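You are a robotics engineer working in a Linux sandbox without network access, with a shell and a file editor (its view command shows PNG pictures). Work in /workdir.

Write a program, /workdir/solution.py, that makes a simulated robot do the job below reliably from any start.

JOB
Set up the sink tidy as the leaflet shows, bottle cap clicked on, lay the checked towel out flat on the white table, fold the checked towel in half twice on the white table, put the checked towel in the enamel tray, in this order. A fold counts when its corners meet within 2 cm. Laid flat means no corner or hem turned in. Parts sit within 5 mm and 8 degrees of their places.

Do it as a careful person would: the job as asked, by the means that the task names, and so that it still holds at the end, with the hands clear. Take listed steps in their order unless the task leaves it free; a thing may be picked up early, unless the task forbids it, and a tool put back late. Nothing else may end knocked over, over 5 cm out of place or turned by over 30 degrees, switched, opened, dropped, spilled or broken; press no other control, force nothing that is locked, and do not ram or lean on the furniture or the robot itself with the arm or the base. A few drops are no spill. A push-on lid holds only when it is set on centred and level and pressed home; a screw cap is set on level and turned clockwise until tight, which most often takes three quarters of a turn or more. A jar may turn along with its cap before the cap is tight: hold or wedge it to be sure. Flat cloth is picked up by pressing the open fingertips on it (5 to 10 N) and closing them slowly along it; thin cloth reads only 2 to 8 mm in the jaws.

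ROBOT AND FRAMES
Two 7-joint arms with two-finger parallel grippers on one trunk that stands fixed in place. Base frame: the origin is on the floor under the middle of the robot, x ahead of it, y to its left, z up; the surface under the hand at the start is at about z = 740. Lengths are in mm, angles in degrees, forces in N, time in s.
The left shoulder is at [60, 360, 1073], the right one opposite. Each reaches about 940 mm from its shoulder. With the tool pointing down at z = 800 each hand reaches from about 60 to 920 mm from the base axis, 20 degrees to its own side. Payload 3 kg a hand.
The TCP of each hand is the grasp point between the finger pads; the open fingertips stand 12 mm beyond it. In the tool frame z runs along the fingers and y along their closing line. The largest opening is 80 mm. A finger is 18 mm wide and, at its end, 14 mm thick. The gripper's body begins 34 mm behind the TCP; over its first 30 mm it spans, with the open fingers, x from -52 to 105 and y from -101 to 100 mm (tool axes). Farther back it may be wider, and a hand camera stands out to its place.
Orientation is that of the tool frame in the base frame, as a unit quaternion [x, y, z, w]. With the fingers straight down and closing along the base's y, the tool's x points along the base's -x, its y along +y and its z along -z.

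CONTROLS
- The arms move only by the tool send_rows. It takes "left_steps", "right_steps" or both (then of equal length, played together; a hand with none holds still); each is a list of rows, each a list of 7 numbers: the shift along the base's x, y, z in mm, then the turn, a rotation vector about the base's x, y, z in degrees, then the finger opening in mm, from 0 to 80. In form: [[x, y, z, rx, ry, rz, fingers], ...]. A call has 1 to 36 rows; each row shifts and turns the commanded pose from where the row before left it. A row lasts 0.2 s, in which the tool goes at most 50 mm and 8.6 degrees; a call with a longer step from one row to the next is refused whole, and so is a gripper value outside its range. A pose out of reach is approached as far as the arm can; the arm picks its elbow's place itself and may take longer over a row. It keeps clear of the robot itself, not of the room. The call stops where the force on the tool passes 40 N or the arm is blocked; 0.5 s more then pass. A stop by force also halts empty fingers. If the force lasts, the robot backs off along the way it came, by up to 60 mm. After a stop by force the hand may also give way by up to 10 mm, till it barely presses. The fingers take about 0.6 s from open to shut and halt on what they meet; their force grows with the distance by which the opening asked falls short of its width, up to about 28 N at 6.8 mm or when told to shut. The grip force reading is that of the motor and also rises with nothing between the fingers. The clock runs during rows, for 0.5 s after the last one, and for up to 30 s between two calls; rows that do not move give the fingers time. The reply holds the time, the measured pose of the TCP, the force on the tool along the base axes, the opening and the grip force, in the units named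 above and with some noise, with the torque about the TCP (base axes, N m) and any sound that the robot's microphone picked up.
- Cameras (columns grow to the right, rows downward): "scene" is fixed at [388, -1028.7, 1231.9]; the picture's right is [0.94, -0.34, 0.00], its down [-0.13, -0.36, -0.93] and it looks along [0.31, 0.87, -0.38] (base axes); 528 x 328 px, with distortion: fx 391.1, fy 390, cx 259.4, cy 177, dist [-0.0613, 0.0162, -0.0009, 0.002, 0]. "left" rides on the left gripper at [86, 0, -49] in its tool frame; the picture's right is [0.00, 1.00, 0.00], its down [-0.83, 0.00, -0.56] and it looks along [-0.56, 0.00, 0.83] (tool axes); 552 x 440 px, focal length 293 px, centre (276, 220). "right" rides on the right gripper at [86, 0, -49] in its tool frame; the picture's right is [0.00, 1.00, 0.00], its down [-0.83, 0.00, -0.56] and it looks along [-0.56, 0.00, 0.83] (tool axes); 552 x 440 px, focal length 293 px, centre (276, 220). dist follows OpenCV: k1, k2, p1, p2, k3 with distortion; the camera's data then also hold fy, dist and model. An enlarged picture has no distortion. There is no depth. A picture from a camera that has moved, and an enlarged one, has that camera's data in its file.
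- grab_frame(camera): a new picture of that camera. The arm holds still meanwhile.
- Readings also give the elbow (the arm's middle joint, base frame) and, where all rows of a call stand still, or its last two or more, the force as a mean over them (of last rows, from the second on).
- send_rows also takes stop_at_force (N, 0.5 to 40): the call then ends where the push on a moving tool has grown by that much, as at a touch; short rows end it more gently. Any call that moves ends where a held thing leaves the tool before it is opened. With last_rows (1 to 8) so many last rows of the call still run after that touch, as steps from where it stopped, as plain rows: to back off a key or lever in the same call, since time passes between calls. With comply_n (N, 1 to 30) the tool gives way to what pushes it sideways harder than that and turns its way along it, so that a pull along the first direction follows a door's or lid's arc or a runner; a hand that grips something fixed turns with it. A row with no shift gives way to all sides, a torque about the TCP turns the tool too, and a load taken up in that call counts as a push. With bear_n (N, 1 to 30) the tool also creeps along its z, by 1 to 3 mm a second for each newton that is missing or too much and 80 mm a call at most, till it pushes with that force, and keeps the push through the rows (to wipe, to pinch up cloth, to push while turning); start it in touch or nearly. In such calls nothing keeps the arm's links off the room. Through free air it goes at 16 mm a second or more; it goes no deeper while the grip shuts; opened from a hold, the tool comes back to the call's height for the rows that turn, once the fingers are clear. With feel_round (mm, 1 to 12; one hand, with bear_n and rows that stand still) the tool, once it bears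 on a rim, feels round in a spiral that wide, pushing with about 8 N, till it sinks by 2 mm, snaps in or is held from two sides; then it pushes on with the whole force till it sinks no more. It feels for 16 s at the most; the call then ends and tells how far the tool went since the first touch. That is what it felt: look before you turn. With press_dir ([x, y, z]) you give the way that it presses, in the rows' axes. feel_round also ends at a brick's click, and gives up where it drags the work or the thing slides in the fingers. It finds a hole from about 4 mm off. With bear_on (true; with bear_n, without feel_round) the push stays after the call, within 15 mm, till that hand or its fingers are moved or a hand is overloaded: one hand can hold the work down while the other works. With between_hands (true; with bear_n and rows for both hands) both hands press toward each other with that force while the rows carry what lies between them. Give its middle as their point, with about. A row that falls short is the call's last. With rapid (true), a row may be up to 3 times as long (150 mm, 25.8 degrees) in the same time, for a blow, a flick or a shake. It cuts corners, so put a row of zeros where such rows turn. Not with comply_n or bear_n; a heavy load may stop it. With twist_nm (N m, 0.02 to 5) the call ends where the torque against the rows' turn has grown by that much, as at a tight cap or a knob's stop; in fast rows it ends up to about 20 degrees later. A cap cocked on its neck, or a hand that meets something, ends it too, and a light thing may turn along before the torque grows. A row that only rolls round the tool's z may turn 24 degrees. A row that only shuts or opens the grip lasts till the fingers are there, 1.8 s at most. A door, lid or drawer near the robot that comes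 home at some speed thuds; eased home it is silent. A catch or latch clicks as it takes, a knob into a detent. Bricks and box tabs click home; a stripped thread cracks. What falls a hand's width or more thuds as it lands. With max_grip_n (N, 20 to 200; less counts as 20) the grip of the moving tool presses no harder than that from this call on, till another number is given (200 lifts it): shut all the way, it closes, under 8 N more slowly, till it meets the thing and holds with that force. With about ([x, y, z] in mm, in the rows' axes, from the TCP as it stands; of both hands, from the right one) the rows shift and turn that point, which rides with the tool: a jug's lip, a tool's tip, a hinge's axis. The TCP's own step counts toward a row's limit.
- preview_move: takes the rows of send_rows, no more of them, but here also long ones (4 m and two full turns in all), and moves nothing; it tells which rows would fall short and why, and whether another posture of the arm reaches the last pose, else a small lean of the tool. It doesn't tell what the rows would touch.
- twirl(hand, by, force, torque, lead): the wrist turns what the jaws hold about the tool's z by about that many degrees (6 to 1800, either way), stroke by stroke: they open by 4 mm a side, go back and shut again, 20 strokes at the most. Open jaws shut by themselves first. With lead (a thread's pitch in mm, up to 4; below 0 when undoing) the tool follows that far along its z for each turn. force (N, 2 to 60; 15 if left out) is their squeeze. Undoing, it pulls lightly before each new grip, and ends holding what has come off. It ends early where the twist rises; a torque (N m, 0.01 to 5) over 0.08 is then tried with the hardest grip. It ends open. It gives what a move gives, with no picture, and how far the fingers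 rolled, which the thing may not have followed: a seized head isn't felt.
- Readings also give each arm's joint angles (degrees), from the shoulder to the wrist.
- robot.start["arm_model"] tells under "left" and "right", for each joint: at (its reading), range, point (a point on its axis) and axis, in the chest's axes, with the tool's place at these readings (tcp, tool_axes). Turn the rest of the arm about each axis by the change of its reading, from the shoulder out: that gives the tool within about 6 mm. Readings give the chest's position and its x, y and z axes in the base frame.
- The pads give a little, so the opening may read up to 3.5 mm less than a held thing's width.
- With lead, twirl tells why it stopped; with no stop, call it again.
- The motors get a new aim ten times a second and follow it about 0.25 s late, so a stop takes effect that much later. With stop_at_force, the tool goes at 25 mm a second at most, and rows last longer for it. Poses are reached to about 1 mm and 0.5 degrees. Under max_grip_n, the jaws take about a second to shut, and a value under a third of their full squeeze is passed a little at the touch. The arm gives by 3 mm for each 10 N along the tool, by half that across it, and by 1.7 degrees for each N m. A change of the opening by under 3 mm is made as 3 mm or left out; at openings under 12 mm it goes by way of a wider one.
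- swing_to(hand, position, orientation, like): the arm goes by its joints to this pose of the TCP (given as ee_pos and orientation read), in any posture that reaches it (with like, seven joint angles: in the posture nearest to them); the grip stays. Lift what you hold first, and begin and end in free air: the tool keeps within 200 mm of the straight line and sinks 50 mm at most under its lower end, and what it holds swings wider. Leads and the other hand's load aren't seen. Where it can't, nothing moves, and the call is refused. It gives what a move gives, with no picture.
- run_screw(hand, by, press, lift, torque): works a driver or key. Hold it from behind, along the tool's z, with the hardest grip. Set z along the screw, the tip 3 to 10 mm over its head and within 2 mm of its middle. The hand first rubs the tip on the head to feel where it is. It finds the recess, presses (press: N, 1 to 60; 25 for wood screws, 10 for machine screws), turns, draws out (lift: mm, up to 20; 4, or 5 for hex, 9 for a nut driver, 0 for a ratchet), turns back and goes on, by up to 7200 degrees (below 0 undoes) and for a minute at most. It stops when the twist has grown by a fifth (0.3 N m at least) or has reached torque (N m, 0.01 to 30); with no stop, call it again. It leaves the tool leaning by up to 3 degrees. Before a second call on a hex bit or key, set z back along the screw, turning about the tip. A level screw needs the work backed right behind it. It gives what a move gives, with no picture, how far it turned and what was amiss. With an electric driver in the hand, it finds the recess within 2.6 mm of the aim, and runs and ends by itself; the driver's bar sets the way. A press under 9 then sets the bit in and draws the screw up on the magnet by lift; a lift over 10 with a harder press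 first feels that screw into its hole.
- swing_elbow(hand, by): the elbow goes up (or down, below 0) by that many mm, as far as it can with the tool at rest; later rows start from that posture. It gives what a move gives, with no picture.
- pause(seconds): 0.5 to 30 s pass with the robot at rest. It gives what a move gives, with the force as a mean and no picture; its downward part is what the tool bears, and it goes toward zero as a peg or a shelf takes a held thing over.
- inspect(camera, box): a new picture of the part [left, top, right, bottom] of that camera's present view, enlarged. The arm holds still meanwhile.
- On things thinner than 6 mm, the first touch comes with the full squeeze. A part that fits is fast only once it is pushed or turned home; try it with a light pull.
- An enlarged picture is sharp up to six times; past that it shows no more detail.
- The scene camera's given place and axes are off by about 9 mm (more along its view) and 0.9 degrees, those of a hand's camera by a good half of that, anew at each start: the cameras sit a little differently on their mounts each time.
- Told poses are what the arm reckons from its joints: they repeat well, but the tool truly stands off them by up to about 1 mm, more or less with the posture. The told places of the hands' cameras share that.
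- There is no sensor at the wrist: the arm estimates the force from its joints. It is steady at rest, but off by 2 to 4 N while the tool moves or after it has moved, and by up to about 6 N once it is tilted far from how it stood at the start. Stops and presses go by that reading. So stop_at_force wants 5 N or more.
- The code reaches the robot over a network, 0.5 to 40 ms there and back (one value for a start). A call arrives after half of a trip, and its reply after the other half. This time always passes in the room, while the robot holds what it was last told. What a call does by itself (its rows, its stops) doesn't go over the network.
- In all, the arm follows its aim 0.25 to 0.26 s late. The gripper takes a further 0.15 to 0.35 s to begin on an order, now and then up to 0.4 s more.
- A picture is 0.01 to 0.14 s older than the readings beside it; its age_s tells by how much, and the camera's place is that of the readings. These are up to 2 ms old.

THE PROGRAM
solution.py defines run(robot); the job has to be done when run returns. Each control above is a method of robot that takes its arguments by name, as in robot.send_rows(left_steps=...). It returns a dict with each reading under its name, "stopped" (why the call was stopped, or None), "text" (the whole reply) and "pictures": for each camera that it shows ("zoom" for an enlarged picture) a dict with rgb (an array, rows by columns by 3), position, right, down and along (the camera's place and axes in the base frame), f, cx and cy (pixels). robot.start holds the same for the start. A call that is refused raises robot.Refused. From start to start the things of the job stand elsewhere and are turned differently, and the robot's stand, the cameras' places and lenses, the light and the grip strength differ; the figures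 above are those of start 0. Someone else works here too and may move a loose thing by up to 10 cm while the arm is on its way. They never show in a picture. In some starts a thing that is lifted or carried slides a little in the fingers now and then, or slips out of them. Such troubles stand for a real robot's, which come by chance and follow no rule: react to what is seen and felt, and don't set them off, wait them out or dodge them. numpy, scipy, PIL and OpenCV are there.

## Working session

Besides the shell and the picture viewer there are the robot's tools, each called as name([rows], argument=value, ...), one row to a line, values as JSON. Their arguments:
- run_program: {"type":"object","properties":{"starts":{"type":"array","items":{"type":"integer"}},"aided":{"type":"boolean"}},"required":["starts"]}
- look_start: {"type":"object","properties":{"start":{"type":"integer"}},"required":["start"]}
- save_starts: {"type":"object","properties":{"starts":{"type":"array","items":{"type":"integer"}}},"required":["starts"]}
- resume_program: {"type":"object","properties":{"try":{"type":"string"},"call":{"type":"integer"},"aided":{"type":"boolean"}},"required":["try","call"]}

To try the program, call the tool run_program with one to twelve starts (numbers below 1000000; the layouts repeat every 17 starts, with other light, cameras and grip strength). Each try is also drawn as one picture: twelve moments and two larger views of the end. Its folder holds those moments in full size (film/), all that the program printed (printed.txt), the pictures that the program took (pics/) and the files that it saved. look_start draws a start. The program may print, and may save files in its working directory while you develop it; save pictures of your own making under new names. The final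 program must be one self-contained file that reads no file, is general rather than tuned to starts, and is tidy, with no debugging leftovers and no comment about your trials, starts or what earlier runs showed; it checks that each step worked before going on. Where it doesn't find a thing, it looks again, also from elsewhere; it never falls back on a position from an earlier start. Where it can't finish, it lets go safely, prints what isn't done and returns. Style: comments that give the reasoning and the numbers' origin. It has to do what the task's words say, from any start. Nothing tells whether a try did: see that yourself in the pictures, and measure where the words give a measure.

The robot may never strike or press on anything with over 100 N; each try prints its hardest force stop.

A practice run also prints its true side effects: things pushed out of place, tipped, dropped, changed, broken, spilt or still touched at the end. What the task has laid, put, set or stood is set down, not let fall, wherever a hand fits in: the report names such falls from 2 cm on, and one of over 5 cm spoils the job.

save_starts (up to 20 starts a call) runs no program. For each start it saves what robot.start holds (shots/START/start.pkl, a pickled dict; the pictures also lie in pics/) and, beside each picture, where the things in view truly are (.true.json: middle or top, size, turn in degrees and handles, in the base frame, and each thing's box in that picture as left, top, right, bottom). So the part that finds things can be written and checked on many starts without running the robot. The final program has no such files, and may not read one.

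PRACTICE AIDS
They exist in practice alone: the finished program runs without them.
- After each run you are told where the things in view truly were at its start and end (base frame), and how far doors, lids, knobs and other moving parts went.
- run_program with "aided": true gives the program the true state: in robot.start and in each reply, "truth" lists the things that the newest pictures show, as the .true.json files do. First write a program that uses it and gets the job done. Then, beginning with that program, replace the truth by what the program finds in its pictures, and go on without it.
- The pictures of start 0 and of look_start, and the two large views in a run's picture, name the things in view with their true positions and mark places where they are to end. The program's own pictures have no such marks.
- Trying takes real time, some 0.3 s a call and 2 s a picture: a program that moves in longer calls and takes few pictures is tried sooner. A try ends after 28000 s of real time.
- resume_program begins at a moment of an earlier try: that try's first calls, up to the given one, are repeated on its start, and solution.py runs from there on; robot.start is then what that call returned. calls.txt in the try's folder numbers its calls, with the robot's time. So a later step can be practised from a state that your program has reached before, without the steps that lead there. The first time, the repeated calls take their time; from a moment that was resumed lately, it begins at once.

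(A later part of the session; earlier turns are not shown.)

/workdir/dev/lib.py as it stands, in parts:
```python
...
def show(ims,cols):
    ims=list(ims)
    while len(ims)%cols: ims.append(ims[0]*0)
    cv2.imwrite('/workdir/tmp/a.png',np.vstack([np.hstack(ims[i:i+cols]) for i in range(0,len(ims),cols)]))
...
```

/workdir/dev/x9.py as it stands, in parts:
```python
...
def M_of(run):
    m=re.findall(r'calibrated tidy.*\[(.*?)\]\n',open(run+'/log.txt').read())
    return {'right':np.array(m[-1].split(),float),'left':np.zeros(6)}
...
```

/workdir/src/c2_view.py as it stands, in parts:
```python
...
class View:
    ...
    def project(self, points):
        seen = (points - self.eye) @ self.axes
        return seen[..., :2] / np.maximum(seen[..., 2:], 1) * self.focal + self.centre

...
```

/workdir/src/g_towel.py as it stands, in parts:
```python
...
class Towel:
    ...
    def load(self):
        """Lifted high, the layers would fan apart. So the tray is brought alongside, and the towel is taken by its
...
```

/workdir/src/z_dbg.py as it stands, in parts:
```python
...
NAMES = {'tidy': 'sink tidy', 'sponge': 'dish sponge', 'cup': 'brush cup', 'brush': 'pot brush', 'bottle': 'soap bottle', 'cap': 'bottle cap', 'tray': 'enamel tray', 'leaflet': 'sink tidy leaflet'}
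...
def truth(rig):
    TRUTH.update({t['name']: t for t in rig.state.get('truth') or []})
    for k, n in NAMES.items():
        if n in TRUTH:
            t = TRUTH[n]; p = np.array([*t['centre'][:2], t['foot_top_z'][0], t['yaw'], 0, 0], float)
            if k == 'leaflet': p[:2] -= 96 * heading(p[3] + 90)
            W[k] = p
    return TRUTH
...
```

View /workdir/runs/054_start61/film.png

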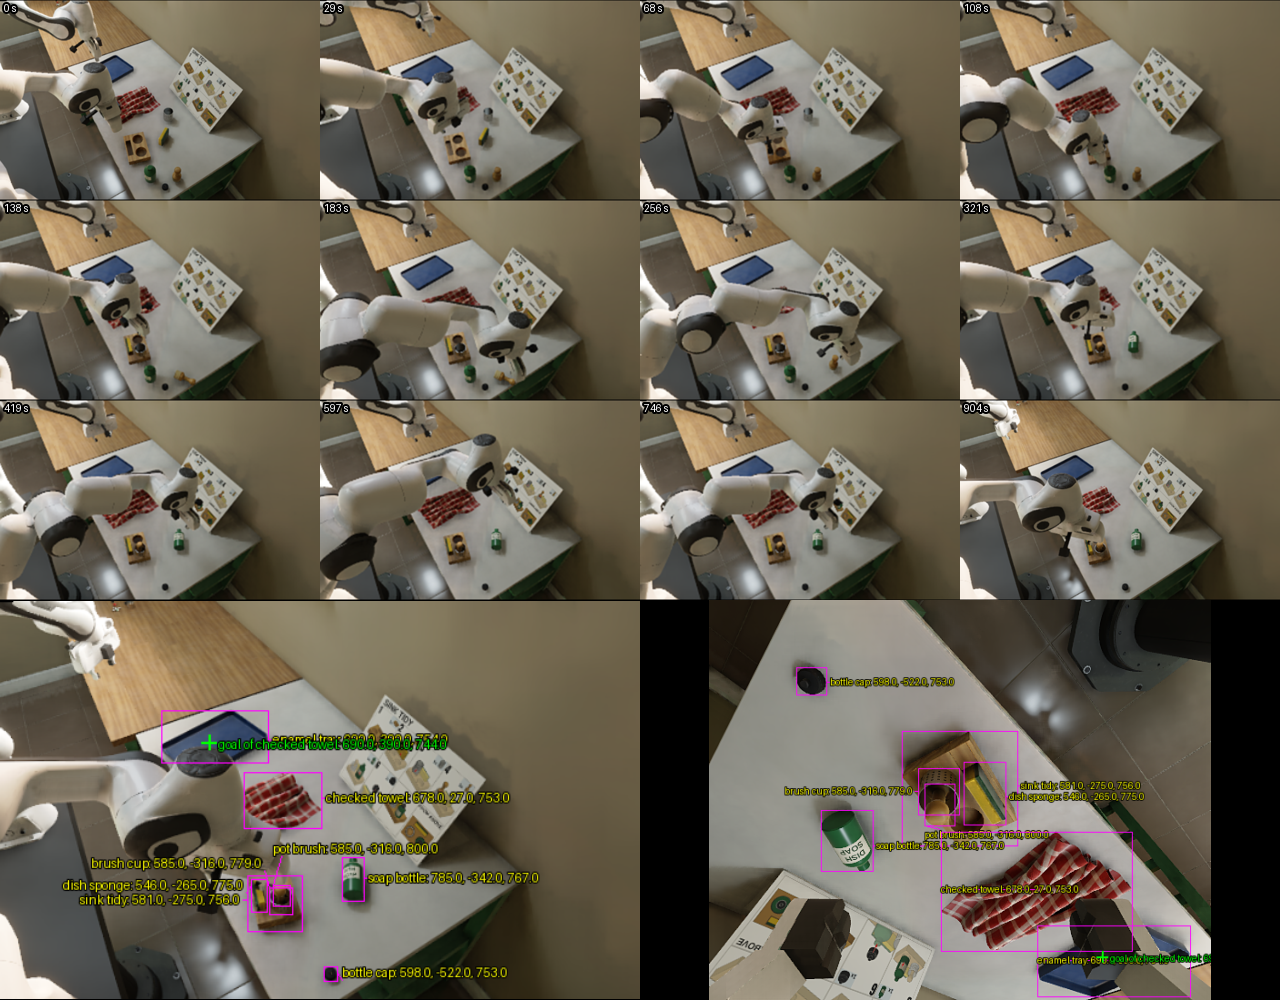

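```bash
cd /workdir; for s in 53 54 55 57 58 59 61 63 64; do echo "== $s"; grep -E "^  plan|^   tidy \[|lowered|SEATED" runs/054_start$s/log.txt | awk '/plan/{n=$2} /tidy \[/{sub(/.*true. /,""); printf "\n%s %s", n, $0; on=1} /lowered/{if(on) printf " | %s", $0} /SEATED/{on=0}' | sed 's/   lowered//g' | cut -c1-170; echo; done | grep -v "^$"
cat > dev/x11.py <<'E'
exec(open('/workdir/dev/x9.py').read().split("run='/workdir")[0])
ims=[]
for s,name in ((56,'sponge'),(62,'sponge'),(60,'sponge'),(53,'cap'),(63,'cap')):
    run=f'/workdir/runs/054_start{s}'
    fs=sorted(glob.glob(f'{run}/*_find_{name}.pkl'))[-3:]
    for f in fs:
        v=load(f,M_of(run))[0]; t=v.truth.get(NAMES[name])
        if not t: continue
        c=v.project(np.array(t['centre'],float)); z=2 if name=='sponge' else 4
        M=np.array([[z,0,150-c[0]*z],[0,z,150-c[1]*z]]); ims.append(cv2.warpAffine(v.rgb[:,:,::-1].astype(np.uint8),M,(300,300),flags=cv2.INTER_CUBIC))
print(t)
show(ims,5)
E
python3 dev/x11.py
```

```text
== 53
sponge    tidy [0.3 0.3 0.2] 0.95 true ('true', [3.4, 1.1, 41.0], 0, 0)
sponge    tidy [-0.5  0.4  0. ] 0.1 true ('true', [-11.4, 1.9, 41.0], -5, 0) |  [ 0.5 -0.6  0.2]
sponge    tidy [0.5 0.5 0.2] 0.9 true ('true', [0.5, 0.1, 42.0], 0, 0) |  [0.7 0.3 0.5]
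cup    tidy [-0.3  0.2  0. ] 0.84 true ('true', [1.7, -1.4, 40.0], 178, 0) |  [0.1 0.1 2.1]
brush    tidy [-0.3  0.1  0. ] 0.9 true ('true', [-0.0, 2.7, 77.0], -87, 0) |  [1.  0.1 0. ]
bottle    tidy [ 0.2 -0.  -0.4] 0.93 true ('true', [-0.0, 0.2, 42.0], 0, 0) |  [ 0.3 -0.6  0. ]
== 54
sponge    tidy [ 0.3  0.4 -0.1] 0.9 true ('true', [-1.0, 1.0, 42.0], 0, 0) |  [-0.  -0.5  0. ]
cup    tidy [-0.4 -0.1 -0.1] 0.95 true ('true', [1.0, -1.0, 41.0], 18, 1) |  [0.5 0.7 0.3]
brush    tidy [-0.2 -0.3  0.1] 0.99 true ('true', [1.0, 1.0, 78.0], 5, 0) |  [ 0.1 -0.1 -0.4]
bottle    tidy [-0.  -0.   0.1] 0.94 true ('true', [-1.0, 1.0, 42.0], -2, 0) |  [0.8 0.6 0.6]
cap    tidy [ 0.3 -0.1 -0. ] 0.88 true ('true', [-1.0, 1.0, 31.0], 165, 0) |  [0.2 0.6 1.7]
== 55
sponge    tidy [-0.4 -0.  -0. ] 0.92 true ('true', [-2.3, 2.0, 44.0], 0, 0)
cup    tidy [ 0.3 -2.3 -0.5] 0.9 true ('true', [-1.3, 0.7, 42.0], 139, 0) |  [-0.4  0.2 24.7] |  [-0.3  0.3 25.5] |  [-0.2 -1.2 24.6] |  [ 0.4 -0.2  0.5]
brush    tidy [-0.1 -0.1 -0.2] 0.85 true ('true', [0.7, -1.3, 78.0], -133, 0) |  [ 0.4 -0.1 -0.1]
bottle    tidy [-0.2  0.4  0.1] 0.99 true ('true', [0.7, 1.3, 41.0], 5, 0) |  [ 0.1 -1.1  0.7]
cap    tidy [ 0.1 -0.1  0. ] 0.82 true ('true', [0.7, 0.3, 29.0], 109, 0) |  [ 0.1 -0.4  0.9]
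== 57
sponge    tidy [0.3 0.1 0.2] 0.96 true ('true', [-4.4, 1.3, 42.0], 0, 0)
cup    tidy [ 0.1 -0.2  0.2] 0.83 true ('true', [0.5, 0.2, 40.0], 158, 1) |  [0.6 0.1 1.1]
brush    tidy [ 0.1 -0.4 -0.2] 0.97 true ('true', [0.2, -1.2, 78.0], -74, 0) |  [ 0.7  0.1 -0.3]
bottle    tidy [-0.1 -0.   0.1] 0.93 true ('true', [1.6, 0.1, 40.0], 0, 1) |  [0.8 0.3 1.3]
cap    tidy [-0.2  0.1  0.4] 0.98 true ('true', [1.1, 0.9, 30.0], 174, 0) |  [0.1 0.3 1.4]
== 58
sponge    tidy [ 0.3 -0.4  0.1] 0.85 true ('true', [-2.4, 1.0, 42.0], 0, 0) |  [0.5 0.1 0.1]
cup    tidy [0.6 0.  0. ] 0.86 true ('true', [-0.6, 0.4, 42.0], -99, 0) |  [ 0.3 -0.2  0.1]
brush    tidy [0.1 0.2 0. ] 0.87 true ('true', [-0.6, 0.4, 78.0], -180, 1) |  [ 0.9  0.1 -0.9]
bottle    tidy [ 0.2  0.4 -0.1] 0.92 true ('true', [-1.1, 1.4, 42.0], -2, 0) |  [ 0.6 -0.2  0.3]
cap    tidy [0.2 0.3 0.1] 0.96 true ('true', [-1.9, 0.9, 30.0], -157, 0) |  [ 0.2 -0.2 12.4] |  [-0.   0.4 12.8] |  [ 0.2 -0.5 14.4] |  [ 0.6 -0.1 13.2] |  [0.6 0.2 2.4]
== 59
sponge    tidy [-0.6 -0.3 -0. ] 0.79 true ('true', [-1.0, 2.0, 41.0], 0, 0)
sponge    tidy [ 1.1 -0.7  0.1] 0.13 true ('true', [-3.8, -5.1, 42.0], -13, 0) |  [-0.7 -0.   1.4]
sponge    tidy [-0.8 -0.5 -0. ] 0.8 true ('true', [-1.7, 0.8, 41.0], 0, 0) |  [-0.6  0.1  0.7]
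cup    tidy [ 0.  -0.1 -0. ] 0.8 true ('true', [1.1, -0.1, 40.0], 14, 0) |  [ 0.2 -0.2  1.2]
brush    tidy [-0.3  0.1  0.2] 0.9 true ('true', [0.5, -0.8, 78.0], 166, 0) |  [ 0.7 -0.6  0. ]
bottle    tidy [-0.5  0.4  0.3] 0.74 true ('true', [0.7, 0.2, 41.0], 3, 0) |  [-0.6  0.   0.3]
cap    tidy [0.1 0.2 0.3] 0.99 true ('true', [-1.3, -0.7, 30.0], -162, 1) |  [ 0.9 -0.7  1.2]
== 61
sponge    tidy [ 0.8  0.  -0. ] 0.7 true ('true', [-0.6, 1.1, 42.0], 0, 1) |  [ 0.5 -0.2  0.1]
cup    tidy [-1.2  0.5 -0. ] 0.87 true ('true', [-0.3, 0.3, 42.0], 39, 0) |  [-0.3  0.1 -0.8]
brush    tidy [-0.3  0.1  0. ] 0.95 true ('true', [-0.3, 0.3, 78.0], 74, 0) |  [ 0.   0.  -0.4]
== 63
sponge    tidy [ 0.5 -0.2 -0.2] 0.92 true ('true', [1.6, -1.2, 41.0], -1, 0) |  [1.  1.3 0.8]
cup    tidy [-0.6  0.3  0.1] 0.88 true ('true', [-0.7, -0.9, 41.0], -20, 0) |  [ 0.1 -0.4  1.1]
brush    tidy [-0.3  0.1 -0. ] 0.92 true ('true', [0.6, -0.3, 78.0], 171, 0) |  [ 0.4 -0.7 -0.7]
bottle    tidy [-0.3 -0.2 -0.1] 0.99 true ('true', [1.4, -1.6, 42.0], -3, 0) |  [ 0.1 -0.6  0.7]
== 64
sponge    tidy [-0.1  0.   0. ] 0.9 true ('true', [0.4, -0.9, 41.0], 0, 0) |  [ 0.4 -0.5  0.3]
cup    tidy [ 0.2 -0.2  0. ] 0.96 true ('true', [-0.2, -0.3, 42.0], 179, 0) |  [ 0.1  0.6 -0.3]
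brush    tidy [ 0.3 -0.3  0. ] 0.98 true ('true', [0.8, -0.4, 77.0], -97, 0) |  [ 0.3 -0.6  0.9]
bottle    tidy [ 0.2 -0.3  0.1] 0.99 true ('true', [-0.0, 0.2, 41.0], 0, 0) |  [ 0.4  0.1 25.1] |  [-0.2 -0.1 25.1] |  [-0.5  0.4 26.8] |  [ 0.  -0.5  0.7]
cap    tidy [ 0.2  0.7 -0.3] 0.92 true ('true', [-2.1, -1.6, 28.0], -35, 2) |  [ 1.  -0.3 14.7] |  [ 0.4 -1.   2.3]
{'name': 'bottle cap', 'centre': [454.0, -304.0, 752.0], 'size': [30.0, 30.0, 27.0], 'yaw': -177.0, 'tilt': 132, 'foot_top_z': [727.0, 777.0]}
```

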